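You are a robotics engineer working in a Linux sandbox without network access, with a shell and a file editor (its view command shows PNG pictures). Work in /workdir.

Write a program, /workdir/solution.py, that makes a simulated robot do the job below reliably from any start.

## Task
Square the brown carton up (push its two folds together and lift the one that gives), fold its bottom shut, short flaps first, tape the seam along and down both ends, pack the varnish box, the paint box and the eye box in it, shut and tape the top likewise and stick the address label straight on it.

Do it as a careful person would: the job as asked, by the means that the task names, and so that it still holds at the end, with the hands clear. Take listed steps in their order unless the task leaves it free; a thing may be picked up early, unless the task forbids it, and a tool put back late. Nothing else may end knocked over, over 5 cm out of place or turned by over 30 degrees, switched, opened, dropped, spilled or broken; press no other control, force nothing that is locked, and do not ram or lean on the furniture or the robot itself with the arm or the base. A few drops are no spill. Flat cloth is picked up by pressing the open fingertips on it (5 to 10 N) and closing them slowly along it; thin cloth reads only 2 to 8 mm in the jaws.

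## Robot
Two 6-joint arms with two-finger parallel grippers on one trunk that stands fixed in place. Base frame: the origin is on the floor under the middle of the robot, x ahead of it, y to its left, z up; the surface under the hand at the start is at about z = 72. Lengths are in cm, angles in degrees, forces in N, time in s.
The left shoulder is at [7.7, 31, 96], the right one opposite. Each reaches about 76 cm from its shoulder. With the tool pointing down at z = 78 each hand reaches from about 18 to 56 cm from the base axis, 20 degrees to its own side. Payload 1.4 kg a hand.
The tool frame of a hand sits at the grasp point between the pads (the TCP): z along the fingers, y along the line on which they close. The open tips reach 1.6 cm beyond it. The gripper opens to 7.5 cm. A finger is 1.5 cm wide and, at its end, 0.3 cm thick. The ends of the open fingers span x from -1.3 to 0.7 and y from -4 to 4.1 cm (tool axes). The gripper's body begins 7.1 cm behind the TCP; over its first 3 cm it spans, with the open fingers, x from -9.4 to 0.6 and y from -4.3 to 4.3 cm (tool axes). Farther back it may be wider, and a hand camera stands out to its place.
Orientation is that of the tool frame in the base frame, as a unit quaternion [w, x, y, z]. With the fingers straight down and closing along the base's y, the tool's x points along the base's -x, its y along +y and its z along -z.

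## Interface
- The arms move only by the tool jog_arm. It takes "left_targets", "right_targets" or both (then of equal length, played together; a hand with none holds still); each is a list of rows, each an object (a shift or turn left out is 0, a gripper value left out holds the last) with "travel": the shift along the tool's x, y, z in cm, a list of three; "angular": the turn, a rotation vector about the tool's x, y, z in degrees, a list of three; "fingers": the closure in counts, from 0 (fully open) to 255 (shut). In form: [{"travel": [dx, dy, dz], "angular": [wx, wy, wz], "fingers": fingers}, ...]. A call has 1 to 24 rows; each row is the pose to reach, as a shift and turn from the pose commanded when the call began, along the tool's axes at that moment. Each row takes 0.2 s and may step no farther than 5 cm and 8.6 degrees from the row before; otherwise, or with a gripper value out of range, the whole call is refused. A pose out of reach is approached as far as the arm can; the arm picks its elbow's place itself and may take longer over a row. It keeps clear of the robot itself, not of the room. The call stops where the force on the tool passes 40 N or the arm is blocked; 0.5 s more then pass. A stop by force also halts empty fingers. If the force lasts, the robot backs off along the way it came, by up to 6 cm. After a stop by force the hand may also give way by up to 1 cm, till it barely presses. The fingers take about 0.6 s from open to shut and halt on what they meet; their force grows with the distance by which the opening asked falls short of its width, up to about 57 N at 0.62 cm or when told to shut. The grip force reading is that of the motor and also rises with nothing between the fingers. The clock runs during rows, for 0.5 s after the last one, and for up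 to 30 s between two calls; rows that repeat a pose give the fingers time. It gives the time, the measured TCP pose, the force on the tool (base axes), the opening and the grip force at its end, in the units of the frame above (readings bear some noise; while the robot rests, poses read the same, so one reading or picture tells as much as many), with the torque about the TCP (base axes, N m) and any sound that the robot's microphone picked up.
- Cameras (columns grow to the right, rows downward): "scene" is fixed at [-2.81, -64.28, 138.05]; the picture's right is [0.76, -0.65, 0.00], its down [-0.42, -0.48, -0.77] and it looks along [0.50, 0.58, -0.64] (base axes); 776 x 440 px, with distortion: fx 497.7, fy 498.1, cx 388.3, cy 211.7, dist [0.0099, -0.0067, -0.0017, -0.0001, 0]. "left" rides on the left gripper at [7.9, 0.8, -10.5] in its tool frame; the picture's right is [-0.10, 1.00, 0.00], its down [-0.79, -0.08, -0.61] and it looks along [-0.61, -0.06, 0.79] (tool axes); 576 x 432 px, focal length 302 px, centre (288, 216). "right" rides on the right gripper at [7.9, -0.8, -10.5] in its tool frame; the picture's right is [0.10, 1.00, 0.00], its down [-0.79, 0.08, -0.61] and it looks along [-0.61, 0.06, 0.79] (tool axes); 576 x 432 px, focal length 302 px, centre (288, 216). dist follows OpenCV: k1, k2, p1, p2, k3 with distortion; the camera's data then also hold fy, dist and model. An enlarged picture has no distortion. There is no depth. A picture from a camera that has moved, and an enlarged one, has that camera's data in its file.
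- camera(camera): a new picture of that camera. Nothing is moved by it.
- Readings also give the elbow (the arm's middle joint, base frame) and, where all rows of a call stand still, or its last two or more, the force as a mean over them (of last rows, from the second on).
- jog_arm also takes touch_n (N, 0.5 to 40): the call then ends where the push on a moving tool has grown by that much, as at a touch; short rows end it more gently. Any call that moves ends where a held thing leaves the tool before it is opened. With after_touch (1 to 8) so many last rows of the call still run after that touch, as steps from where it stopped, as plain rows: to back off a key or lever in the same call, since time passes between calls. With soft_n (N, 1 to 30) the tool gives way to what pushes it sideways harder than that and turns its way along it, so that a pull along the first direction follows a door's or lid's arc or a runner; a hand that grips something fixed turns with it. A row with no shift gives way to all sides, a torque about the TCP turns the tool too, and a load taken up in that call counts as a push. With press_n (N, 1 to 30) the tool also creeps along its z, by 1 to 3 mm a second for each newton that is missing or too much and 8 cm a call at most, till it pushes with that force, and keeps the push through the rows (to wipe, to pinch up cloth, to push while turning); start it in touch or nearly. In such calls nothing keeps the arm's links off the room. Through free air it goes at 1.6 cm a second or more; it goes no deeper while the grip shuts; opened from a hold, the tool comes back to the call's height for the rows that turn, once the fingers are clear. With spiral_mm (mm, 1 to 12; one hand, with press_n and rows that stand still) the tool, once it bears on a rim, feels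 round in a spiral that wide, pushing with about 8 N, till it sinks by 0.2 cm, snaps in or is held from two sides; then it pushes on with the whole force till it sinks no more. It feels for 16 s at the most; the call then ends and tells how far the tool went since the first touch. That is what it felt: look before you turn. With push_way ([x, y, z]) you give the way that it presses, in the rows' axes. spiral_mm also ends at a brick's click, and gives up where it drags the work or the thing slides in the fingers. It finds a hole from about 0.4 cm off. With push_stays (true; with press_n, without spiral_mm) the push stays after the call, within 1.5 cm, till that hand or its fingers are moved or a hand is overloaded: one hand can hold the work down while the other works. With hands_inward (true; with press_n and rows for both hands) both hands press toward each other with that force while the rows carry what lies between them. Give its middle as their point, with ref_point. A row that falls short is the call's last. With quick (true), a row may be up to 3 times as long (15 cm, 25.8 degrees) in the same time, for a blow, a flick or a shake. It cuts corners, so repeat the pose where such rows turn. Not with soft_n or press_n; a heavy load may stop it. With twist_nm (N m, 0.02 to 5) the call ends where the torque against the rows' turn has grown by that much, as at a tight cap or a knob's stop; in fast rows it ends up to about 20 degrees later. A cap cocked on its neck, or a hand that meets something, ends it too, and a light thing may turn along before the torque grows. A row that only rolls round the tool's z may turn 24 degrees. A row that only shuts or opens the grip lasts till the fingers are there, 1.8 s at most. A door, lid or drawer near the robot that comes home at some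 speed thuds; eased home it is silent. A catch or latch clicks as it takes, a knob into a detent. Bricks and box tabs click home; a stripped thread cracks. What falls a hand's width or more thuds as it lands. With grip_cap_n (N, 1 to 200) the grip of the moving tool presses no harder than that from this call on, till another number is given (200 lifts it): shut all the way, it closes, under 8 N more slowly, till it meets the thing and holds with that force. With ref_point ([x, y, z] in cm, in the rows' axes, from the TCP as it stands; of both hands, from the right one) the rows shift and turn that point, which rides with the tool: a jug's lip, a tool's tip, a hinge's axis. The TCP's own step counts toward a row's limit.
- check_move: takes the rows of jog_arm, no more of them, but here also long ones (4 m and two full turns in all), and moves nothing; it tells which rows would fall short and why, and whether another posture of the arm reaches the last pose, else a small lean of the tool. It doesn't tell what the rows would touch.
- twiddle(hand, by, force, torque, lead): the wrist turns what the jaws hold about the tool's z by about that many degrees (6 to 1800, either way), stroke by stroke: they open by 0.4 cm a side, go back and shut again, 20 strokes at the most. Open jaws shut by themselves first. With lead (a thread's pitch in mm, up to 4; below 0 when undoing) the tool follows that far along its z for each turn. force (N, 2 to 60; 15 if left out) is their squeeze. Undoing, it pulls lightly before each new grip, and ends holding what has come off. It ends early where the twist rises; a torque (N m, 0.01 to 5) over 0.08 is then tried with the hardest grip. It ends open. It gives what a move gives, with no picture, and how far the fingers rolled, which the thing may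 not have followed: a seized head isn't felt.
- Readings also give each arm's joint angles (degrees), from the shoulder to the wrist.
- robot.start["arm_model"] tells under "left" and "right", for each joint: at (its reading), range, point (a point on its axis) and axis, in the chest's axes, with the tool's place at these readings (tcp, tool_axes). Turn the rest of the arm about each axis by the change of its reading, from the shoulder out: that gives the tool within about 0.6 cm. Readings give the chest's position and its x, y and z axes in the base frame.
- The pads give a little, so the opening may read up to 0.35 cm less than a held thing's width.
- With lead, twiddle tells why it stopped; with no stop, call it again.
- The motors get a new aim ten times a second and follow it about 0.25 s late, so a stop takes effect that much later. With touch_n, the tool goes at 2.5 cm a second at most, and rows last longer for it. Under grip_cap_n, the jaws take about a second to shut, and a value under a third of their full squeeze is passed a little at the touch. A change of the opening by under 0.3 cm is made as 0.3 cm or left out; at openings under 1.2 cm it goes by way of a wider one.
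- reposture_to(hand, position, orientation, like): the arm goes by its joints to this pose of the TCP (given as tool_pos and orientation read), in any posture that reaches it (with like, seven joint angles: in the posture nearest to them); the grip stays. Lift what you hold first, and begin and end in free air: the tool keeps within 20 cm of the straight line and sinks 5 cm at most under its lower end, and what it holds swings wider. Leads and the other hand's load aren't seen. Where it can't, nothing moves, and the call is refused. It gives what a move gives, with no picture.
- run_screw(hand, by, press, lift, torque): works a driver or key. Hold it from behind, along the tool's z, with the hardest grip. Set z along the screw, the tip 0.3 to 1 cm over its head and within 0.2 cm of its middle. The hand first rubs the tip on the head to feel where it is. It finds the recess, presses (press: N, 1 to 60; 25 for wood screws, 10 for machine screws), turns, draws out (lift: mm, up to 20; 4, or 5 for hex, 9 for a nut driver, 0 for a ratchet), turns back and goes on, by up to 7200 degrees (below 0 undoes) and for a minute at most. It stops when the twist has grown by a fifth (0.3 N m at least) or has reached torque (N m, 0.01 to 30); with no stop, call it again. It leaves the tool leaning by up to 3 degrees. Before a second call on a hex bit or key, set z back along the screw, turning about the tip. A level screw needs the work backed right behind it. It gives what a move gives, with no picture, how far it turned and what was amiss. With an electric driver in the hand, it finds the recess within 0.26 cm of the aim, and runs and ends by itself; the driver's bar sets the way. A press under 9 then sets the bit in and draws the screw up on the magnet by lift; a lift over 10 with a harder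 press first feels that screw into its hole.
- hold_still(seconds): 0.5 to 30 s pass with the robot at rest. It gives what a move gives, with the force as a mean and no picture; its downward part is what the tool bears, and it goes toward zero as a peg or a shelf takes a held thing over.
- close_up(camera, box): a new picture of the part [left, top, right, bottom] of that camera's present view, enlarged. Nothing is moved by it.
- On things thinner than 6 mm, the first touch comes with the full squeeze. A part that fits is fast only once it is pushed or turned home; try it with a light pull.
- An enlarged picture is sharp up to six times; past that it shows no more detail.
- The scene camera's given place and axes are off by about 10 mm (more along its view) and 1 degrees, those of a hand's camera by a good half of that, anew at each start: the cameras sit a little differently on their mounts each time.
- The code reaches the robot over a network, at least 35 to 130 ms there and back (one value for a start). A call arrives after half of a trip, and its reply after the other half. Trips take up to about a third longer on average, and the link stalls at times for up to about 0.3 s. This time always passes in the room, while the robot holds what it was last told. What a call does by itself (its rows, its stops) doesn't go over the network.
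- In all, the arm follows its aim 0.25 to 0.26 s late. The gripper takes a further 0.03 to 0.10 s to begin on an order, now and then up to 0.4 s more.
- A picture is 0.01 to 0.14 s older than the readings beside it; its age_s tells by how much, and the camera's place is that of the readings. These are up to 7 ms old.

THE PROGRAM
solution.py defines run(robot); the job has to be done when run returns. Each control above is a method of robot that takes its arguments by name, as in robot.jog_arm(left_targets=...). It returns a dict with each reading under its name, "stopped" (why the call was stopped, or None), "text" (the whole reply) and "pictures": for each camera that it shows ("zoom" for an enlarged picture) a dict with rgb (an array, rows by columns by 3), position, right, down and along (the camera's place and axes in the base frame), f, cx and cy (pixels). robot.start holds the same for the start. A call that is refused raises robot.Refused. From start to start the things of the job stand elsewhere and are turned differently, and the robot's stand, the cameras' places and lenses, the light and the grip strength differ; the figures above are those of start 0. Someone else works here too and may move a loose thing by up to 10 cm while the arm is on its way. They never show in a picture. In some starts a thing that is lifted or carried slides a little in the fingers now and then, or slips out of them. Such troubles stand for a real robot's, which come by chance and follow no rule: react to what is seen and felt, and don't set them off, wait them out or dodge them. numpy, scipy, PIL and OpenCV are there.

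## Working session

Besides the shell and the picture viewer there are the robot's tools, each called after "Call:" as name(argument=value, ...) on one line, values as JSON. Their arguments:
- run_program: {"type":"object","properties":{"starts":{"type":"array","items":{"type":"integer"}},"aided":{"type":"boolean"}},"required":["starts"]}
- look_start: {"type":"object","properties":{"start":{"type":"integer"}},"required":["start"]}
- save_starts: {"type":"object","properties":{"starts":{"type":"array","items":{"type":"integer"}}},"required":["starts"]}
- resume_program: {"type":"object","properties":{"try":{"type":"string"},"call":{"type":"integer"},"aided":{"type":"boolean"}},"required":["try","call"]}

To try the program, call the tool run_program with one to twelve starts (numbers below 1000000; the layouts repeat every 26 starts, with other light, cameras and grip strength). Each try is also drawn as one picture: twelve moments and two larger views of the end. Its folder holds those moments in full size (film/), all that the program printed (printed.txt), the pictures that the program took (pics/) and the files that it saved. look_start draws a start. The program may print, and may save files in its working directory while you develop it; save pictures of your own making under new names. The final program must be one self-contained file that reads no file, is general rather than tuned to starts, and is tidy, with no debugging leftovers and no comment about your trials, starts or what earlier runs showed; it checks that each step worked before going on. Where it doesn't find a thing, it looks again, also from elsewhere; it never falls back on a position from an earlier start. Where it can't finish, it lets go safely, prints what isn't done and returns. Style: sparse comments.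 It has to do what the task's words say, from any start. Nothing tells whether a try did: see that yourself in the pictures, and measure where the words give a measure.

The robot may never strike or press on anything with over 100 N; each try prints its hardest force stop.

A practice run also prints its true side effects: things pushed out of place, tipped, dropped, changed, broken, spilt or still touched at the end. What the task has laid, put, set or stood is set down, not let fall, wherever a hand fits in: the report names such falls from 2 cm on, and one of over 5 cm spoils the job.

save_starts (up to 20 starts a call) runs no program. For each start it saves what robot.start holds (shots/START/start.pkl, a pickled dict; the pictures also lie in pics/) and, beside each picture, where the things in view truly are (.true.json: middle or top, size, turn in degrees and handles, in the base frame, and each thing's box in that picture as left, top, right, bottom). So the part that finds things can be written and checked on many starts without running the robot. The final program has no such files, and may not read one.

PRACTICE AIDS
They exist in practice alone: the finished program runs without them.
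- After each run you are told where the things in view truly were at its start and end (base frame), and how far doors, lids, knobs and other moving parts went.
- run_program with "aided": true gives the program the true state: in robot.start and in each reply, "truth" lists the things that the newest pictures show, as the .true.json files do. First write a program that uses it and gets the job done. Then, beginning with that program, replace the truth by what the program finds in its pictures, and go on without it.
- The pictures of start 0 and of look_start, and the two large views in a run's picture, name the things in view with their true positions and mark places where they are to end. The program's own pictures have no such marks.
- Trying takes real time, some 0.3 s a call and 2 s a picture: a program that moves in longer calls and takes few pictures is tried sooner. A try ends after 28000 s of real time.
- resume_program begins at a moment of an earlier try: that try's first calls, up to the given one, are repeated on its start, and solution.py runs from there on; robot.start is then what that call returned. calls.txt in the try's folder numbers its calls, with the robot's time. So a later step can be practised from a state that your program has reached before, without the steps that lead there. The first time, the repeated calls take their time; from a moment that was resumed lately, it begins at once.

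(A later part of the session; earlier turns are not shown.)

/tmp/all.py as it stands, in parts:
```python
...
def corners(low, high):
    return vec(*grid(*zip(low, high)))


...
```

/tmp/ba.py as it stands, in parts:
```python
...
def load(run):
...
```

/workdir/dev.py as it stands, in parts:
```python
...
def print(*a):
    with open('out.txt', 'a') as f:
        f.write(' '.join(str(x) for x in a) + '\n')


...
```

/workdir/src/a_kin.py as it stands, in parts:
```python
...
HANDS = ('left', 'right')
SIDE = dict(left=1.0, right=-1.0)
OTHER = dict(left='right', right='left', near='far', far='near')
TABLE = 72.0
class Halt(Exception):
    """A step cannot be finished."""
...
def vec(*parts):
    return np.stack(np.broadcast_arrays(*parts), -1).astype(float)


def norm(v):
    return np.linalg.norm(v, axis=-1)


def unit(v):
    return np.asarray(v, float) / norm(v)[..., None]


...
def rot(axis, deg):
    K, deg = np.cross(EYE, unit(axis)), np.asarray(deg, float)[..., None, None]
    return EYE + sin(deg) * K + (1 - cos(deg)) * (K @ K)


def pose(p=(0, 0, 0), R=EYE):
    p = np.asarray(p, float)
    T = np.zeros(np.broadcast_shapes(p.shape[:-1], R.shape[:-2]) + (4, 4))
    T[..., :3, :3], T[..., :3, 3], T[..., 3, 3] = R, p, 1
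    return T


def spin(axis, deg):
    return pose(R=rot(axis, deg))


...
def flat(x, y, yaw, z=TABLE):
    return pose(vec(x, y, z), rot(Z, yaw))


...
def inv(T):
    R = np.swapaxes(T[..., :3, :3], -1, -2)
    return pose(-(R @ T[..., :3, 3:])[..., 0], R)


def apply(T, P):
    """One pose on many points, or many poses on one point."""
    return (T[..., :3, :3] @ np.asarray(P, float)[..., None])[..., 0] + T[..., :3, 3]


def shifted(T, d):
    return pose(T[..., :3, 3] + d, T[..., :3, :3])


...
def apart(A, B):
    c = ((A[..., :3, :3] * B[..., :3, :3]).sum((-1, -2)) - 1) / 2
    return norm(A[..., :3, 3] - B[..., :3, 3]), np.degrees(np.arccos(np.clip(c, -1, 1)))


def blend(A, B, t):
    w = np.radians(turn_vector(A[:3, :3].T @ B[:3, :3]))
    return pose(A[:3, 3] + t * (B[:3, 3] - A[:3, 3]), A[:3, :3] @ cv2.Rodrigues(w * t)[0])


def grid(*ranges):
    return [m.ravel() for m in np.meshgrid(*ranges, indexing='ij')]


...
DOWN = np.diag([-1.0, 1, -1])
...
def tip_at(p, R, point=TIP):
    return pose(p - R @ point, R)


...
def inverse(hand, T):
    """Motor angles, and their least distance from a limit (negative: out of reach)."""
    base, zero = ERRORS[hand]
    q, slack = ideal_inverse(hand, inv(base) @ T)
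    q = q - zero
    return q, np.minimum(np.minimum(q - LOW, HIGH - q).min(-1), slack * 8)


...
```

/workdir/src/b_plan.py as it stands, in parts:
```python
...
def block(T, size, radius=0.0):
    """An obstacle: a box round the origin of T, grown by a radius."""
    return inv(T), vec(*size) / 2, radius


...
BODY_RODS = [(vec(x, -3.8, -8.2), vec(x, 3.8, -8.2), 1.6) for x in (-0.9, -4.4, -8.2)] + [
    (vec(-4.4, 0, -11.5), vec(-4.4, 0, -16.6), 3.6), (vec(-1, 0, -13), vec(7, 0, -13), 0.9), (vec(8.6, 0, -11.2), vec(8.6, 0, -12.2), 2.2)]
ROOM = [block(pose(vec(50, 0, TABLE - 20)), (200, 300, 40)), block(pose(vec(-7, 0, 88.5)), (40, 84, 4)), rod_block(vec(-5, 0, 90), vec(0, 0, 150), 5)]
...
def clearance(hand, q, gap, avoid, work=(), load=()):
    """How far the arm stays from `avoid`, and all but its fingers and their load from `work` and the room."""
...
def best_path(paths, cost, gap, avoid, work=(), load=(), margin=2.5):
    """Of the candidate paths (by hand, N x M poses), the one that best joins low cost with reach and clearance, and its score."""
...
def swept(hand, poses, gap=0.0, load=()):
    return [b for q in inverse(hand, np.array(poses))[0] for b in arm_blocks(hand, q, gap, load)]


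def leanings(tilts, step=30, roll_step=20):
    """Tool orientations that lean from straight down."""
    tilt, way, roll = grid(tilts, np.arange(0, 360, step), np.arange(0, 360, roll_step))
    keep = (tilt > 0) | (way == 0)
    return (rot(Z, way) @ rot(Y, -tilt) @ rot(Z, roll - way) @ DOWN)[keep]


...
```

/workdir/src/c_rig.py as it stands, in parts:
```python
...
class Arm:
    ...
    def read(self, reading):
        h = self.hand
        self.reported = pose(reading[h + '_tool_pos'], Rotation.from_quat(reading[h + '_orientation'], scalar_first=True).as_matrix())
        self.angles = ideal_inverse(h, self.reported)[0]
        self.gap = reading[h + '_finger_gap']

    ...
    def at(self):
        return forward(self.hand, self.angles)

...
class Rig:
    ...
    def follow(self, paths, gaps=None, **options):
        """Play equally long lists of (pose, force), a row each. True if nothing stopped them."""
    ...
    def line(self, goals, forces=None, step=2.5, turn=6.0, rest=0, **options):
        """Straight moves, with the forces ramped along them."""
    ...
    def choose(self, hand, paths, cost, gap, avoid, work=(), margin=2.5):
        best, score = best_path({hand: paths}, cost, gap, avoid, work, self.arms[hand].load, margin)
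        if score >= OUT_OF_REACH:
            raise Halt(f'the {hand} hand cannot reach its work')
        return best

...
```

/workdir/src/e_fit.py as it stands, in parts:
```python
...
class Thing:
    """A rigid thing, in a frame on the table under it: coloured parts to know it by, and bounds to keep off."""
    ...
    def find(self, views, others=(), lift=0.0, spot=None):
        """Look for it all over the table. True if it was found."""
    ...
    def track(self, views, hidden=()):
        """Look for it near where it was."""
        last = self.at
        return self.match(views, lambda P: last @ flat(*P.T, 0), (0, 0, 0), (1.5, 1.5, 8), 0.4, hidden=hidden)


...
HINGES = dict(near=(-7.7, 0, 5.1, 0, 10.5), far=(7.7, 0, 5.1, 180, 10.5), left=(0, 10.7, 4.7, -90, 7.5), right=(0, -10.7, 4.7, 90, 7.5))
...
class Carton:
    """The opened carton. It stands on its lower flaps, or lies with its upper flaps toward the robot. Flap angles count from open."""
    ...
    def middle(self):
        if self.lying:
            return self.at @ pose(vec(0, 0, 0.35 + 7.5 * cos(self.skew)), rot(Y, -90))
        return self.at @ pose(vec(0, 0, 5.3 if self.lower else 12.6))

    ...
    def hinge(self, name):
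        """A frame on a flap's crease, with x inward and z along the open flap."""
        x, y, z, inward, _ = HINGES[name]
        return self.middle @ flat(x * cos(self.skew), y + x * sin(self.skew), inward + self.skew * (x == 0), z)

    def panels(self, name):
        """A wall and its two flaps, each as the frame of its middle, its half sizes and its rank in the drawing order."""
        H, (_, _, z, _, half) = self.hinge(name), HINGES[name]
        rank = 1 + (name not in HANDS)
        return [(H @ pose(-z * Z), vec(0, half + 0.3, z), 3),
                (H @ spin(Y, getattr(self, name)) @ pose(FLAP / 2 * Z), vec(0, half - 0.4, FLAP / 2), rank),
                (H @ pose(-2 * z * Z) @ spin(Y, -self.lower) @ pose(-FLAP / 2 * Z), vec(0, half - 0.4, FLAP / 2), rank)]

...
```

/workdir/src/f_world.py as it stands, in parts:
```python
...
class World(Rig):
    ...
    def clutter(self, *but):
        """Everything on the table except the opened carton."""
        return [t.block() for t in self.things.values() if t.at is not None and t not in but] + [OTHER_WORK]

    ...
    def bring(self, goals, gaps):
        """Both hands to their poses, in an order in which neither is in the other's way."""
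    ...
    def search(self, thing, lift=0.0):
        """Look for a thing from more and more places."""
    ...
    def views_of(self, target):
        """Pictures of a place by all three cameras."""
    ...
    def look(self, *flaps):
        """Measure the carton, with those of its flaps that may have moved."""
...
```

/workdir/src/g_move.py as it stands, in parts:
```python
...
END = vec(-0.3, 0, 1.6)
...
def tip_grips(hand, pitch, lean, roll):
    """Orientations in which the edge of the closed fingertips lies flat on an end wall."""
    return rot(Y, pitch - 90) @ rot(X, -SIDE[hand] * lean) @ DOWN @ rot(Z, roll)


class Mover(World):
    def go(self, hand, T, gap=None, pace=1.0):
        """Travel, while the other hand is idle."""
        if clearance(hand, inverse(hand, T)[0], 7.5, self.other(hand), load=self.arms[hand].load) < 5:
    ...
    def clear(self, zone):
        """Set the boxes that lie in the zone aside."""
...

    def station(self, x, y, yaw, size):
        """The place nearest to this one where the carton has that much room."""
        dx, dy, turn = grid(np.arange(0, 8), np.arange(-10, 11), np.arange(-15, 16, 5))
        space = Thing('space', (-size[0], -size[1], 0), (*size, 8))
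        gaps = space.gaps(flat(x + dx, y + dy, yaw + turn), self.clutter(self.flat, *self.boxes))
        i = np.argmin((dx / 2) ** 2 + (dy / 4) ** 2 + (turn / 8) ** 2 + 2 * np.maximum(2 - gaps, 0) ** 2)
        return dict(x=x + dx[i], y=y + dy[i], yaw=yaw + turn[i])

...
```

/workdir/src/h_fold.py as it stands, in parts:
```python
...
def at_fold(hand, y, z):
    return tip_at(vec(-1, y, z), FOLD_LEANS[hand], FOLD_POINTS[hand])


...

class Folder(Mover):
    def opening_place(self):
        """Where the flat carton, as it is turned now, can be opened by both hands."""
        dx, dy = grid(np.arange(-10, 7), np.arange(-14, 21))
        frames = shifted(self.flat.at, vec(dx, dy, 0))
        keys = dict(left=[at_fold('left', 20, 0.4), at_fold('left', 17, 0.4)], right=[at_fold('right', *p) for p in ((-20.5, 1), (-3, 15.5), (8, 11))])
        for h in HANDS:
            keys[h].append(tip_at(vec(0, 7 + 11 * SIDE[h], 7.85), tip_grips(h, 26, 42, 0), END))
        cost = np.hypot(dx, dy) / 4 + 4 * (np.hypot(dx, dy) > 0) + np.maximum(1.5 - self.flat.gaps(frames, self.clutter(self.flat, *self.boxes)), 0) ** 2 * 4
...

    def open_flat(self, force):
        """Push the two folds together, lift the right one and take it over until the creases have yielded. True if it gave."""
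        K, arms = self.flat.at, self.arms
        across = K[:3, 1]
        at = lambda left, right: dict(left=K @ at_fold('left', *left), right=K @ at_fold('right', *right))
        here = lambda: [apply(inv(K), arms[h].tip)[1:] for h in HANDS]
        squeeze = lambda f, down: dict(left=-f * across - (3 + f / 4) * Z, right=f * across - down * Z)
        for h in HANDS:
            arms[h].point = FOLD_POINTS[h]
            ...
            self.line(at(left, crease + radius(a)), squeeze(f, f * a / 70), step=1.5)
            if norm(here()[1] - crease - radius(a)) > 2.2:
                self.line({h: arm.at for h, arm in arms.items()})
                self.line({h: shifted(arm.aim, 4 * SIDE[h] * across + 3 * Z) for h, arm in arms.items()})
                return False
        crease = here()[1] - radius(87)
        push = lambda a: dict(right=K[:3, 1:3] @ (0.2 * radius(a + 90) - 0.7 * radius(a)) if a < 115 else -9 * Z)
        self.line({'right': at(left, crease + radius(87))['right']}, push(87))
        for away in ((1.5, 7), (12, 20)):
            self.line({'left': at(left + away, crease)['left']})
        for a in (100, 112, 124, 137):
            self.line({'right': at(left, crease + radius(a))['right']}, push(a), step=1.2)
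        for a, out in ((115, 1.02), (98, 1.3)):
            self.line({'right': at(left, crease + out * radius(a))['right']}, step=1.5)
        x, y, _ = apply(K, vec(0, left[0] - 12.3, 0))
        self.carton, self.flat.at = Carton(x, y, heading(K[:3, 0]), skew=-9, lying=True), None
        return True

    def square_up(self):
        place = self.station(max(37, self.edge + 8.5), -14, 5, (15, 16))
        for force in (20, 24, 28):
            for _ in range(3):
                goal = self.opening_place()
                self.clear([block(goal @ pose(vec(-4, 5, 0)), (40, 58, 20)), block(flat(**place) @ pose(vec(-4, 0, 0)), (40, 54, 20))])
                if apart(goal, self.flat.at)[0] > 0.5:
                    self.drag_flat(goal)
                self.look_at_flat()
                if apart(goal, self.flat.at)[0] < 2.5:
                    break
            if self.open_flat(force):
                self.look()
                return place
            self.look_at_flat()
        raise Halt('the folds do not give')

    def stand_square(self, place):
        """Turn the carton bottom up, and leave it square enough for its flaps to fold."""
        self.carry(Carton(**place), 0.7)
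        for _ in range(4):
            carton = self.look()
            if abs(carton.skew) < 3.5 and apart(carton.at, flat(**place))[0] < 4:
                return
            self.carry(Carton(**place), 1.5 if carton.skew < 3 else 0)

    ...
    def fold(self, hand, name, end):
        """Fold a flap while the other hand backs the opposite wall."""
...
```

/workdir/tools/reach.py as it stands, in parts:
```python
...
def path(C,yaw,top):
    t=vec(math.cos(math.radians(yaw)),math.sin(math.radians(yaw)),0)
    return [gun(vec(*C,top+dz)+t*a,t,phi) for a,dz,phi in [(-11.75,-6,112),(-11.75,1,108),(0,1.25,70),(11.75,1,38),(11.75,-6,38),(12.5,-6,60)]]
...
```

```bash
cd /workdir && cat old/gun.py old/tape1.py; cat tools/r.sh tools/ns.py tools/mont.py; python3 - <<'E'
import pickle,numpy as np
L=pickle.load(open('cache/layouts.pkl','rb'))
for s,(F,e) in sorted(L.items()):
    print(s,'e',e,*['%s(%.0f,%.0f,%.0f)'%(n[:4],T[0,3],T[1,3],np.degrees(np.arctan2(T[1,0],T[0,0]))) for n,T in F.items()])
E
```

```text
ROLLER = vec(14.1, -5, 0)
GUN_RODS = [(vec(-14.5, -1.7, 0), vec(-2.5, -1.7, 0), 1.9), (vec(3.4, 0.8, 0), vec(3.5, 0.8, 0), 5.5), (vec(8, -2.5, 0), vec(13, -4.5, 0), 2.6)]


def gun_grip(tilt, along, turned=1):
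    return pose(vec(along, -1.7, -0.4), axes(vec(sin(tilt), 0, -cos(tilt)), vec(turned * cos(tilt), 0, turned * sin(tilt))))


def gun_at(B, y, z, phi, x=0):
    """The gun with its roller's middle at (x, y, z) of the carton and its handle phi above the way ahead."""
    u, v = vec(0, -cos(phi), -sin(phi)), vec(0, -sin(phi), cos(phi))
    return B @ tip_at(vec(x, y, z), np.stack([u, v, np.cross(u, v)], -1), ROLLER)


def true_gun(g):
    t = next(t for n, t in g.things().items() if 'tape gun' in n)
    return flat(*t['centre'][:2], t['yaw'], t['centre'][2])


def take_gun(g, G, B, rim, avoid):
    tilt, along = grid(np.arange(5, 36, 2.5), np.arange(-9, -4.4, 0.5))
    grips = gun_grip(tilt, along)
    stroke = [gun_at(B, y, rim + z, phi) for y, z, phi in ((-14, -5, 95), (-12, 1, 95), (0, 1.3, 70), (12, 1, 46), (12, -5, 46), (13, -5, 65))]
    paths = np.stack([P @ grips for P in (shifted(G, 7 * Z), G, *stroke)], 1)
    i, score = best_path('right', paths, ((tilt - 22) / 15) ** 2 + ((along + 5) / 3) ** 2, 5, [], margin=1)
    print('gun', score, tilt[i], along[i], inverse('right', paths[i])[1].round())
    arm = g.right
    arm.point = TIP
    g.travel('right', paths[i, 0], avoid + [rod_block(apply(G, a), apply(G, b), r) for a, b, r in GUN_RODS], gap=6)
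    g.pic('right')
    G = G if DRY else true_gun(g)
    paths[i, :2] = shifted(G, 7 * Z) @ grips[i], G @ grips[i]
    g.line({'right': paths[i, 0]})
    g.line({'right': paths[i, 1]}, step=1.5, rest=1)
    g.grip('right', 0, rows=5, grip_cap_n=200)
    if arm.gap < 1.5 and not DRY:
        raise Halt('missed the gun')
    H = inv(grips[i])
    arm.point, arm.weight, arm.weight_at = apply(H, ROLLER), 5.4, apply(H, vec(2.5, 0, 0))
    arm.load = [(apply(H, a), apply(H, b), r) for a, b, r in GUN_RODS]
    g.line({'right': paths[i, 0]}, step=1.2, rest=1)
    g.mem['grip'] = grips[i]


def hold_shut(g, B, rim, A, avoid, y=6.5):
    lean, way, roll = grid(np.arange(20, 61, 5), np.arange(-20, 21, 10), (90, 270))
    Rs = B[:3, :3] @ rot(Z, way) @ rot(X, -lean) @ DOWN @ rot(Z, roll)
    paths = np.stack([tip_at(apply(B, vec(0, y, rim + z)), Rs) for z in (8, 0.4)], 1)
    i, score = best_path('left', paths, ((lean - 45) / 10) ** 2 + (way / 10) ** 2, 7.5, avoid, carton_blocks(B, rim, dict(near=90, far=90)))
    print('hold', score, lean[i], way[i], roll[i], Rs[i][:, 2], Rs[i][:, 0])
    g.left.point = TIP
    g.travel('left', paths[i, 0], avoid + carton_blocks(B, rim, A), gap=7.5)
    g.line({'left': paths[i, 1]}, {'left': -12 * Z}, step=0.8, rest=2)


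def held_gun(g):
    """True pose of the held gun."""
    t = next((t for n, t in g.things().items() if 'tape gun' in n), None)
    G0 = g.right.at @ inv(g.mem['grip'])
    if t is None or DRY:
        return G0
    d = np.array(t['handles'][0]) - t['centre']
    def miss(w):
        R = Rotation.from_rotvec(w, degrees=True).as_matrix() @ G0[:3, :3]
        return [*(R @ vec(-9.33, -1.72, 0) - d) / 0.08, (np.degrees(np.arccos(R[2, 2])) - t['tilt']) / 0.5, sin(heading(R[:, 0]) - t['yaw']) * norm(R[:2, 0]) * 100, *(w / 4)]
    return pose(t['centre'], Rotation.from_rotvec(least_squares(miss, np.zeros(3)).x, degrees=True).as_matrix() @ G0[:3, :3])


def tell(g, tag, cam='scene', box=None):
    B = box_frame(g, tag, cam)
    G = inv(B) @ held_gun(g)
    print('     roller', apply(G, ROLLER).round(1), 'phi %.0f' % angle(-G[2, 0], -G[1, 0]), 'w', G[:3, 2].round(2), 'felt', (B[:3, :3].T @ g.right.felt()).round(1), (B[:3, :3].T @ g.left.felt()).round(1),
          [t for n, t in g.things().items() if 'tape' in n and 'gun' not in n])
    return B


def plan_steady(g, B, rim, avoid):
    Rs = leanings(np.arange(16, 73, 8), 20, 30)
    i, x, y = grid(np.arange(len(Rs)), (-5.6, 5.6), (-7, -3, 1))
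    paths = np.stack([tip_at(apply(B, vec(x, y, rim + z)), Rs[i], END) for z in (4, 0.3)], 1)
    low = (FLANK @ np.swapaxes(Rs, 1, 2))[..., 2].min(1)[i]
    j, score = best_path('left', paths, (np.maximum(1 - low, 0) * 3) ** 2 + (Rs[i, 2, 2] + 1) * 2, 0, avoid, carton_blocks(B, rim, dict(near=90, far=90)), margin=1.5)
    print('steady', score, x[j], y[j], Rs[i[j]][:, 2], Rs[i[j]][:, 0])
    return paths[j]
@guarded
def run(g):
    rim = 17.6
    A = dict(near=47, far=38, left=90, right=90)
    avoid = [block(flat(72, -22, 0, 85.3), (14, 42, 26.5)), block(flat(69.2, -22, 0, 76), (19.3, 42, 8))]
    B = box_frame(g, 'free')
    B1 = flat(40, -15, 38)
    carry(g, [shifted(blend(B, B1, t), Z * min(0.8, 6 * t, 6 - 6 * t)) for t in np.linspace(0, 1, 15)], 14, carton_blocks(B, rim, A), avoid)
    B = B1 if DRY else box_frame(g, 'moved')
    blocks = avoid + carton_blocks(B, rim, A)
    take_gun(g, flat(40.1, -54.9, 8, 74.9), B, rim, blocks)
    hold_shut(g, B @ pose(vec(-0.5, 0, 0)), rim, A, avoid)
    g.line({'left': g.left.aim}, {'left': -7 * Z}, gaps={'left': 3.2}, rest=3, grip_cap_n=200)
    g.line({'left': g.left.aim}, {'left': -15 * Z}, rest=1)
    g.travel('right', gun_at(B, -16, rim - 4, 95) @ g.mem['grip'], blocks)
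    g.line({'right': g.right.aim}, rest=1)
    B = B1 if DRY else tell(g, 'start')
    Q = B[:3, :3]
    H = inv(held_gun(g)) @ g.right.at
    g.mem['grip'] = H
    g.right.point = apply(inv(H), ROLLER)
    off = np.zeros(3)
    at = lambda y, z, phi: shifted(gun_at(B, y, rim + z, phi) @ H, Q @ off)

    def go(y, z, phi, F=NO_FORCE, free=(1, 1, 1), step=0.6, **k):
        g.line({'right': at(y, z, phi)}, {'right': Q @ F}, step=step, turn=4, **k)
        off[:] += 0.7 * vec(*free) * (vec(0, y, rim + z) - apply(inv(B), g.right.tip))
    look = lambda y: zoom_at(g, 'scene', apply(B, vec(0, y, 15)), 85)
    go(-14, -5, 95)
    go(-12.3, -5, 95, vec(0, 5, 0), (1, 0, 1), rest=1); tell(g, 'press')
    go(-12.3, -2.7, 95, vec(0, 5, 0.5), (1, 0, 1))
    go(-12.3, -0.6, 95, vec(0, 5, 0.5), (1, 0, 1)); tell(g, 'up')
    go(-12.2, 0, 95, vec(0, 1, 0), (1, 0, 0))
    go(-11.8, 1.8, 95, vec(0, 0.5, 0), (1, 0, 1)); tell(g, 'corner')
    go(-10, 1.8, 95, vec(0, 0.5, -1), (1, 1, 0)); tell(g, 'over')
    for y in (-9.5, -7, -4.5, -2):
        go(y, 1.5, 95, vec(0, 0.8, -8), (1, 1, 0))
    tell(g, 'top'); look(-7)
    rest = [at(-2, 1.6, 95), at(4, 1.6, 70), at(11, 1.6, 46), at(12.4, -5, 46), at(13, -5, 62)]
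    sweep = sum((arm_blocks('right', inverse('right', T)[0], 2.2, g.right.load) for T in rest), [])
    plan = plan_steady(g, B, rim, avoid + sweep)
    g.line({'left': shifted(g.left.aim, 3 * Z + 2 * Q[:, 1])}, step=1.2)
    g.left.point = END
    g.travel('left', plan[0], avoid + carton_blocks(B, rim, dict(near=90, far=90)), gap=0)
    g.line({'left': plan[1]}, {'left': -15 * Z}, step=1); tell(g, 'steady')
    for y, phi in ((0.5, 86), (3, 76), (5.5, 66), (8, 56), (10, 47)):
        go(y, 1.5, phi, vec(0, 0.8, -8), (1, 1, 0))
    tell(g, 'end'); look(3)
    go(10.5, 1.5, 46, vec(0, 0, -1), (1, 1, 0))
    go(12.4, 1, 46, NO_FORCE, (1, 1, 0))
    go(12.4, -0.6, 46, NO_FORCE, (1, 0, 1)); tell(g, 'round')
    go(12.3, -0.6, 46, vec(0, -5, 0), (1, 0, 1))
    go(12.3, -2.8, 46, vec(0, -5, -0.5), (1, 0, 1))
    go(12.3, -5, 46, vec(0, -5, -0.5), (1, 0, 1)); tell(g, 'down'); g.pic('left')
    go(12.5, -5, 62, vec(0, -5, 0), (1, 0, 1)); tell(g, 'cut'); g.pic('left')
    go(16, -5, 62); tell(g, 'away'); g.pic('left')
    go(18, 6, 70, step=1.5); tell(g, 'away'); g.pic('left'); look(0)
#!/bin/bash
# r.sh [sed-range] [cols] [scale]: show the newest try
cd /workdir; D=$(ls -d runs/* | tail -1); echo $D; cat $D/out.txt 2>/dev/null | sed "s/top //; s/\[ *-*0\.[0-9]* *-*0\.[0-9]* *-*1\. *\] roll -*0//; s/\[ */[/g; s/  */ /g" | cut -c1-200
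[ -n "$1" ] && python3 tools/mont.py /tmp/m.png ${2:-3} ${3:-0.6} $(ls $D/pics/*.png | grep -v /000_ | sed -n "$1")
"""from ns import *: the final code's names, for offline use."""
import glob,json,pickle,sys,os,time,types
exec(compile(''.join(open(f).read() for f in sorted(glob.glob('/workdir/src/*.py'))),'/tmp/all.py','exec'))
open('/tmp/all.py','w').write(''.join(open(f).read() for f in sorted(glob.glob('/workdir/src/*.py'))))
np.set_printoptions(precision=2,suppress=True,linewidth=170)
ERRORS.update({h:(pose(),np.zeros(6)) for h in HANDS})
def log(t):
    f=open(glob.glob(f'/workdir/runs/{t}*')[0]+'/log.pkl','rb');L=[]
    while True:
        try: L.append(pickle.load(f))
        except EOFError: return L
def views_of(run):
    """All pictures of a try as (unplaced) Views, with .truth, .n"""
    d=glob.glob(f'/workdir/runs/{run}*')[0];V=[]
    fs=sorted(f for f in glob.glob(d+'/pics/*.png') if '/000_' not in f)
    L=[e for e in log(run) if e['pics']]
    for f,e in zip(fs[len(fs)-len(L):],L):
        cam,p=next(iter(e['pics'].items()));arms={}
        for h in HANDS:
            a=arms[h]=types.SimpleNamespace(**e['arms'][h])
            if not hasattr(a,'reported'): a.reported=a.at;a.angles=ideal_inverse(h,a.at)[0]
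        v=View(e.get('cam') or ('scene' if cam=='zoom' else cam),{**p,'rgb':cv2.imread(f)[:,:,::-1]},arms);v.truth,v.n,v.zoom,v.entry=e['r'].get('truth'),e['n'],cam=='zoom',e;V.append(v)
    return V
def save(f,im): cv2.imwrite(f,np.ascontiguousarray(im[:,:,::-1]))
def sheet(ims,cols,w=384,f='/tmp/m.png'):
    ims=[cv2.resize(i,(w,w*i.shape[0]//i.shape[1]),interpolation=cv2.INTER_AREA) for i in ims];H=max(i.shape[0] for i in ims)
    ims=[np.pad(i,((0,H-i.shape[0]),(0,0),(0,0))) for i in ims];ims+=[ims[0]*0]*(-len(ims)%cols)
    save(f,np.concatenate([np.concatenate(ims[i:i+cols],1) for i in range(0,len(ims),cols)]))
def cal(s):
    V,mounts,E,P=pickle.load(open(f'/workdir/cache/cal{s}.pkl','rb'));ERRORS.update(E)
    return V,mounts,P,{t['name']:t for v in V for t in v.truth or []}
def outline(v,parts,im=None,col=(0,255,0),k=1):
    im=cv2.resize(v.rgb,None,fx=k,fy=k,interpolation=cv2.INTER_CUBIC) if im is None else im
    for faces,_ in parts:
        px,d=v.project(faces[0])
        if (d>1).all(): cv2.polylines(im,list((((px+.5)*k-.5)*16).round().astype(np.int32)),True,col,1,cv2.LINE_AA,4)
    return im
def crop(v,im,P,k=1,m=15):
    px=v.project(P.reshape(-1,3))[0];c=(px.min(0)+px.max(0))/2;r=max(np.ptp(px,axis=0))/2+m
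    return cv2.warpAffine(im,np.array([[1,0,-(c[0]-r)*k],[0,1,-(c[1]-r)*k]]).round(),(int(2*r*k),)*2)
def truth_frames(T):
    o={}
    c=T['brown carton inside'];o['flat carton']=flat(*c['top'][:2],c['yaw']+90)@pose(vec(4.5,0,0))
    for n,k,d in(('leaflet','leaflet',90),('label feeder','address label',90),('tape gun','red tape gun',0),*[(b,b,0) for b in('varnish box','paint box','eye box')]):
        if k in T: o[n]=flat(*T[k]['centre'][:2],T[k]['yaw']+d)@pose(vec(2.6*(n=='label feeder'),0,0))
    return o
import sys
from PIL import Image, ImageDraw
# usage: mont.py out cols scale files...
out,cols,sc=sys.argv[1],int(sys.argv[2]),float(sys.argv[3]); fs=sys.argv[4:]
ims=[Image.open(f).convert('RGB') for f in fs]
ims=[i.resize((int(i.width*sc),int(i.height*sc)),Image.LANCZOS) for i in ims]
w=max(i.width for i in ims);h=max(i.height for i in ims)
W=Image.new('RGB',(w*cols,h*((len(ims)+cols-1)//cols)))
for k,i in enumerate(ims):
    d=ImageDraw.Draw(i); d.rectangle([0,0,110,12],fill=(0,0,0)); d.text((2,0),fs[k].split('/')[-1][:-4],fill=(255,255,0))
    W.paste(i,((k%cols)*w,(k//cols)*h))
W.save(out)
0 e 24.0 flat(45,-16,-32) labe(62,6,13) varn(36,8,95) pain(46,8,126) eye (45,21,63) tape(46,-52,0) leaf(74,-25,2)
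1 e 19 flat(34,-15,0) leaf(64,-26,-2) labe(60,9,22) varn(47,15,96) pain(28,20,-146) eye (33,1,19) tape(49,-57,7)
2 e 34.0 flat(51,-21,20) labe(56,2,-14) varn(42,8,-131) pain(56,20,82) eye (45,21,25) tape(56,-56,7) leaf(82,-25,0)
3 e 29.0 flat(43,-12,12) labe(67,18,-1) varn(52,24,-13) pain(54,10,-84) eye (62,6,-154) tape(51,-53,0) leaf(83,-21,-2)
4 e 24 flat(39,-14,0) leaf(69,-22,0) labe(53,12,0) varn(31,29,90) pain(27,3,-145) eye (27,20,-170) tape(46,-56,0)
5 e 24.0 flat(44,-30,-2) labe(58,2,0) varn(30,1,90) pain(43,-7,-99) eye (49,13,163) tape(46,-63,1) leaf(77,-28,5)
6 e 29.0 flat(45,-24,1) labe(62,10,-1) varn(46,13,144) pain(33,14,-100) eye (40,-3,-171) tape(51,-66,0) leaf(78,-30,4)
7 e 34.0 flat(50,-19,2) labe(63,10,-29) varn(41,2,-89) pain(59,25,-7) eye (47,12,164) tape(63,-52,3) leaf(83,-23,3)
8 e 24.0 flat(44,-20,0) labe(58,7,0) varn(32,3,-90) pain(48,7,90) eye (31,16,61) tape(46,-62,0) leaf(75,-30,-0)
9 e 29 flat(49,-9,-32) labe(54,12,-18) varn(36,30,-94) pain(42,12,-89) eye (49,27,93) tape(51,-45,0) leaf(79,-8,-1)
10 e 24 flat(40,-14,-2) labe(51,27,-12) varn(31,16,-85) pain(51,12,73) eye (42,13,-93) tape(47,-49,6) leaf(71,-9,-4)
11 e 24 flat(36,-22,12) labe(55,4,14) varn(30,-3,-179) pain(36,22,-175) eye (43,-0,-81) tape(46,-59,-8) leaf(68,-27,-3)
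12 e 29 flat(43,-22,1) labe(63,7,0) varn(36,11,140) pain(40,-2,-154) eye (38,23,108) tape(50,-58,12) leaf(80,-25,1)
13 e 24 flat(36,-6,10) leaf(68,-15,1) labe(60,16,11) varn(32,23,-7) pain(39,13,85) eye (44,27,-158) tape(60,-51,-11)
14 e 24 flat(40,-0,-8) labe(53,22,0) varn(27,18,-90) pain(36,18,-90) eye (38,28,-127) tape(46,-42,0) leaf(70,-13,0)
15 e 34.0 flat(47,-17,1) labe(70,9,-29) varn(41,2,-89) pain(55,10,170) eye (45,22,-134) tape(56,-59,0) leaf(78,-25,-9)
16 e 29.0 flat(46,-15,-2) labe(67,15,-17) varn(44,14,21) pain(42,5,4) eye (38,29,-117) tape(51,-57,0) leaf(82,-19,-1)
17 e 29 flat(44,-22,1) labe(56,5,-10) varn(30,-3,-49) pain(42,-3,-49) eye (33,15,-34) tape(48,-65,36) leaf(73,-27,-1)
18 e 24 flat(37,-6,25) labe(52,30,32) varn(31,13,88) pain(45,14,138) eye (32,32,112) tape(46,-44,0) leaf(71,-15,0)
19 e 29 flat(43,-10,7) labe(62,14,35) varn(45,23,-121) pain(43,9,11) eye (33,12,169) tape(62,-57,-10) leaf(81,-26,-7)
20 e 29 flat(43,-10,13) labe(70,14,12) varn(40,21,-48) pain(59,31,-127) eye (49,9,-17) tape(51,-51,0) leaf(79,-18,1)
21 e 24 flat(39,-10,0) labe(53,17,0) varn(43,30,-133) pain(47,6,173) eye (29,29,164) tape(46,-52,0) leaf(76,-14,-0)
22 e 34 flat(46,-10,2) labe(69,16,-12) varn(47,16,124) pain(56,16,98) eye (49,32,-75) tape(52,-54,7) leaf(81,-21,-8)
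23 e 34 flat(48,-1,-4) labe(61,21,-15) varn(48,22,-103) pain(54,37,-104) eye (40,36,145) tape(55,-38,22) leaf(82,-1,5)
24 e 29.0 flat(43,-13,25) labe(63,16,18) varn(47,13,-133) pain(36,21,-94) eye (47,27,14) tape(51,-51,0) leaf(84,-26,-6)
25 e 24 flat(39,-20,0) labe(53,7,0) varn(28,-2,-62) pain(38,-1,-148) eye (38,21,71) tape(46,-62,0) leaf(69,-27,0)
```

```bash
cd /workdir && cat > /tmp/t1.py <<'E'
import sys;sys.path.insert(0,'/workdir/tools')
from ns import *
P=np.arange(-10,131,2.)
def rng(h,c,pt,lean,pitchoff=0):
    T=c.at@tip_at(pt,tip_grips(h,P,lean,0),END)
    q,room=inverse(h,T)
    ok=(room>3)&(clearance(h,q,0,[])>0.7)
    return (int(P[ok].min()),int(P[ok].max())) if ok.any() else None
for y in(-14,-4):
  for yaw in (-10,5,20):
    for x in (34,38,42,46):
        c=Carton(x,y,yaw)
        print(y,yaw,x,*[(h[0],[ (rng(h,c,vec(0,11*SIDE[h],7.85),l) or (99,))[0] for l in (30,42,55)],[ (rng(h,c,vec(0,11*SIDE[h],12.6),l) or (0,0))[1] for l in (30,42,55)]) for h in HANDS])
E
python3 /tmp/t1.py
```

```text
-14 -10 34 ('l', [20, 22, 26], [116, 126, 130]) ('r', [46, 40, 26], [130, 130, 130])
-14 -10 38 ('l', [20, 22, 26], [108, 116, 128]) ('r', [36, 28, 26], [124, 126, 128])
-14 -10 42 ('l', [20, 22, 26], [96, 104, 112]) ('r', [26, 24, 26], [118, 120, 122])
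-14 -10 46 ('l', [20, 22, 26], [86, 92, 98]) ('r', [22, 22, 26], [112, 114, 116])
-14 5 34 ('l', [26, 26, 32], [130, 130, 130]) ('r', [26, 22, 26], [118, 116, 112])
-14 5 38 ('l', [20, 22, 26], [130, 130, 130]) ('r', [20, 22, 26], [112, 110, 104])
-14 5 42 ('l', [20, 22, 26], [120, 130, 130]) ('r', [20, 22, 26], [104, 102, 96])
-14 5 46 ('l', [20, 22, 26], [106, 120, 130]) ('r', [20, 22, 26], [98, 96, 90])
-14 20 34 ('l', [36, 36, 46], [130, 130, 130]) ('r', [20, 22, 26], [106, 100, 88])
-14 20 38 ('l', [24, 28, 30], [130, 130, 130]) ('r', [20, 22, 26], [100, 92, 78])
-14 20 42 ('l', [20, 22, 26], [130, 130, 130]) ('r', [20, 22, 26], [92, 86, 70])
-14 20 46 ('l', [20, 22, 26], [130, 130, 130]) ('r', [20, 22, 26], [84, 78, 60])
-4 -10 34 ('l', [26, 26, 26], [120, 124, 130]) ('r', [44, 46, 40], [130, 130, 130])
-4 -10 38 ('l', [22, 22, 26], [112, 116, 120]) ('r', [30, 34, 34], [130, 130, 130])
-4 -10 42 ('l', [20, 22, 26], [104, 108, 112]) ('r', [26, 28, 30], [126, 130, 130])
-4 -10 46 ('l', [20, 22, 26], [96, 98, 100]) ('r', [22, 24, 26], [118, 124, 130])
-4 5 34 ('l', [30, 34, 38], [130, 130, 130]) ('r', [28, 28, 26], [124, 126, 130])
-4 5 38 ('l', [24, 28, 32], [130, 130, 130]) ('r', [26, 24, 26], [116, 118, 120])
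-4 5 42 ('l', [22, 24, 26], [122, 130, 130]) ('r', [22, 22, 26], [108, 110, 112])
-4 5 46 ('l', [20, 22, 26], [114, 122, 130]) ('r', [20, 22, 26], [102, 104, 104])
-4 20 34 ('l', [36, 40, 52], [130, 130, 130]) ('r', [20, 22, 26], [110, 108, 104])
-4 20 38 ('l', [28, 34, 44], [130, 130, 130]) ('r', [20, 22, 26], [102, 100, 96])
-4 20 42 ('l', [20, 28, 36], [130, 130, 130]) ('r', [20, 22, 26], [96, 92, 86])
-4 20 46 ('l', [20, 24, 30], [130, 130, 130]) ('r', [20, 22, 26], [88, 84, 76])
```

```bash
cd /workdir && python3 - <<'E'
import re
def sub(f,a,b,n=1):
    s=open(f).read(); assert a in s,(f,a); open(f,'w').write(s.replace(a,b,n))
sub('src/b_plan.py',"(vec(8.6, 0, -11.2), vec(8.6, 0, -12.2), 2.2)]","(vec(8.6, 0, -11.2), vec(8.6, 0, -12.2), 1.8)]")
s=open('src/g_move.py').read()
i=s.index("    def station(");
s=s[:i]+'''    def station(self, x, y, yaw, size, keys=None):
        """The place nearest to this one where the carton has that much room and the hands reach the key poses."""
        dx, dy, turn = grid(np.arange(0, 8), np.arange(-10, 13), np.arange(-15, 16, 3))
        frames, fixed = flat(x + dx, y + dy, yaw + turn), self.clutter(self.flat, *self.boxes)
        gaps = Thing('space', (-size[0], -size[1], 0), (*size, 8)).gaps(frames, fixed)
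        cost = (dx / 2) ** 2 + (dy / 4) ** 2 + (turn / 8) ** 2 + 2 * np.maximum(2 - gaps, 0) ** 2
        i = best_path({h: frames[:, None] @ poses for h, poses in (keys or {}).items()}, cost, 0, fixed, margin=1.5)[0]
        return dict(x=x + dx[i], y=y + dy[i], yaw=yaw + turn[i])

    def carry(self, goal, bias=0.0):
        """Move the carton between two fingertips. Between lying and standing, its near side is turned up. A bias skews it to the left."""
        start = self.carton
        turn = TURN * (start.lying != goal.lying)
        t = np.linspace(0, 1, 2 + int(max(turn / 2.5, abs(goal.yaw - start.yaw) / 3, norm(vec(goal.x - start.x, goal.y - start.y)) / 1.5)))
        outline = np.concatenate([apply(inv(start.middle) @ T, corners(-half, half)) for name in HINGES for T, half, _ in start.panels(name)])
        tilts = spin(Y, turn * t - 90 * start.lying)
        heights = 1.15 + turn / 60 - apply(tilts[:, None], outline)[..., 2].min(1)
        frames = flat(*np.linspace((start.x, start.y, start.yaw), (goal.x, goal.y, goal.yaw), len(t)).T, TABLE + heights) @ tilts
        frames = np.concatenate([[start.middle], frames, [pose(goal.middle[:3, 3] - 0.2 * Z, frames[-1, :3, :3])]])
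        balance = (start.lower - start.near) / 90 if turn else 1.8
        points = {h: apply(inv(start.middle) @ start.hinge(h), vec(-0.4, -bias, balance - 4.7)) for h in HANDS}
        grips = {}
        for h in HANDS:
            pitch, lean, roll = grid(np.arange(0, 120, 2), np.arange(29, 56, 6), (0, 180))
            local = tip_at(points[h], start.middle[:3, :3].T @ start.at[:3, :3] @ tip_grips(h, pitch, lean, roll), END)[:, None]
            keys = frames[np.linspace(0, len(frames) - 1, 6).astype(int)]
            paths = np.concatenate([keys @ local, keys[[0, -1]] @ shifted(local, 3.5 * SIDE[h] * Y)], 1)
            self.arms[h].point = END
            grips[h] = local[self.choose(h, paths, ((lean - 41) / 6) ** 2, 0, self.clutter(), margin=1.5), 0]
        at = lambda M, out=0.0: {h: M @ shifted(grips[h], out * SIDE[h] * Y) for h in HANDS}
        squeeze = lambda M, lift: {h: 7 * M[:3, :3] @ unit(points[OTHER[h]] - points[h]) + lift * Z for h in HANDS}
        self.bring(at(frames[0], 3.5), dict(left=0, right=0))
        self.line(at(frames[0]), step=1)
        self.line(at(frames[0]), squeeze(frames[0], 0), rest=1)
        if self.follow({h: [(at(M)[h], squeeze(M, 0.6)[h]) for M in frames[1:-1]] for h in HANDS}):
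            self.line(at(frames[-1]), squeeze(frames[-1], -0.8), step=0.8, rest=2)
        self.line(at(frames[-1]), rest=1)
        self.line(at(frames[-1], 3.5), step=1.2)
        self.carton = goal
'''
s=s.replace('''    return rot(Y, pitch - 90) @ rot(X, -SIDE[hand] * lean) @ DOWN @ rot(Z, roll)
''','''    return rot(Y, pitch - 90) @ rot(X, -SIDE[hand] * lean) @ DOWN @ rot(Z, roll)


TURN = 82  # the hands' share of a quarter turn; the table does the rest
TURN_KEYS = {h: np.array([tip_at(vec(0, y * SIDE[h], z), tip_grips(h, pitch, 41, 0), END) for z, pitch in ((7.85, 24), (12.6, 106)) for y in (11, 14.5)]) for h in HANDS}
''')
open('src/g_move.py','w').write(s)

s=open('src/h_fold.py').read()
i=s.index("class Folder");j=s.index("    def open_flat")
s=s[:i]+'''OPENING_KEYS = dict(left=np.array([at_fold('left', *p) for p in ((20, 0.4), (17, 0.4), (20, 7))] + [*shifted(TURN_KEYS['left'][:2], 6 * Y)]),
                    right=np.array([at_fold('right', *p) for p in ((-20.5, 7), (-20.5, 1), (-3, 15.5), (8, 11))] + [*shifted(TURN_KEYS['right'][:2], 6 * Y)]))


class Folder(Mover):
    def opening_place(self):
        """The nearest place where the flat carton can be opened by both hands."""
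        now, fixed = self.flat.at, self.clutter(self.flat, *self.boxes)
        dx, dy, turn = grid(np.arange(-12, 7, 1.5), np.arange(-14, 21, 2), np.arange(-32, 33, 4))
        frames = shifted(now @ spin(Z, turn), vec(dx, dy, 0))
        effort = norm(vec(dx, dy, turn / 3))
        cost = effort / 5 + 4 * (effort > 0) + 4 * np.maximum(1.5 - self.flat.gaps(frames, fixed), 0) ** 2 + np.maximum(self.edge + 8 - frames[:, 0, 3], 0) ** 2
        return frames[best_path({h: frames[:, None] @ OPENING_KEYS[h] for h in HANDS}, cost, 1, fixed, margin=1.5)[0]]

    def look_at_flat(self):
        views = self.views_of(self.flat.at[:3, 3])
        if not self.flat.track(views) and not self.flat.find(views, self.clutter(self.flat)):
            self.search(self.flat)

    def slide_flat(self, goal):
        """Slide the flat carton over the table under two fingertips."""
        frames, Rs, paths = np.array([self.flat.at, goal]), leanings(np.arange(0, 41, 10)), {}
        for h in HANDS:
            i, x = grid(np.arange(len(Rs)), (-4, 0))
            down = frames @ tip_at(vec(x, 11 * SIDE[h], 1), Rs[i], END)[:, None]
            options = np.concatenate([shifted(down[:, :1], 5 * Z), down, shifted(down[:, 1:], 5 * Z)], 1)
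            paths[h] = options[self.choose(h, options, 5 * (1 + Rs[i, 2, 2]) - x / 4, 0, self.clutter(self.flat) + [block(frames[0], (60, 1, 80))])]
            self.arms[h].point = END
        at = lambda k: {h: paths[h][k] for h in HANDS}
        self.bring(at(0), dict(left=0, right=0))
        self.line(at(1), dict(left=-4 * Z, right=-4 * Z), step=1.5, rest=1)
        self.line(at(2), {h: -4 * Z + 2 * unit(apply(p[2], END) - apply(p[1], END) - 0.1 * Z) for h, p in paths.items()}, step=1, rest=1)
        self.line(at(3), step=1.5)
        self.flat.at = goal

'''+s[j:]
i=s.index("    def square_up");j=s.index("    def stand_square")
s=s[:i]+'''    def square_up(self):
        for force in (20, 24, 28):
            for _ in range(3):
                goal = self.opening_place()
                zone = [block(blend(self.flat.at, goal, t) @ pose(vec(0, 3 * t, 0)), (26, 37 + 7 * t, 20)) for t in (0.3, 0.65, 1)]
                zone += [block(flat(**self.fold_place), (30, 32, 20)), *swept('left', [*goal @ OPENING_KEYS['left'], *flat(**self.fold_place) @ TURN_KEYS['left']])]
                self.clear(zone)
                if max(apart(goal, self.flat.at)) > 0.5:
                    self.slide_flat(goal)
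                self.look_at_flat()
                if norm(vec(*apart(goal, self.flat.at)) / (1, 3)) < 2.5:
                    break
            if self.open_flat(force):
                self.look()
                return
            self.look_at_flat()
        raise Halt('the folds do not give')

'''+s[j:]
s=s.replace('''    def stand_square(self, place):
        """Turn the carton bottom up, and leave it square enough for its flaps to fold."""
''','''    def stand_square(self):
        """Turn the carton bottom up, and leave it square enough for its flaps to fold."""
        place = self.fold_place
''')
s=s.replace('''        for away in ((1.5, 7), (12, 20)):
            self.line({'left': at(left + away, crease)['left']})
''','''        self.line({'left': at(left + (1.5, 7), crease)['left']})
        self.line({'left': self.retreat('left', K @ pose(vec(0, 33, 18)))})
''')
s=s.replace("\n\n\nOPENING_KEYS","\n\n\nOPENING_KEYS")
open('src/h_fold.py','w').write(s)
E
grep -n "OPENING_KEYS = " -B6 src/h_fold.py | head -20
```

```text
26-    """The pose in which the fingers bear on a flap that is folded by a."""
27-    f = np.maximum(flank, a)
28-    back = np.interp(a, (0, 90, 110), (2.0, 2.3, 2.7))
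29-    return tip_at(apply(H, FLAP * vec(sin(a), 0, cos(a)) - back * vec(sin(f), 0, cos(f)) + (0.4 + lift) * vec(-cos(f), 0, sin(f))), R, END)
30-
31-
32:OPENING_KEYS = dict(left=np.array([at_fold('left', *p) for p in ((20, 0.4), (17, 0.4), (20, 7))] + [*shifted(TURN_KEYS['left'][:2], 6 * Y)]),
```

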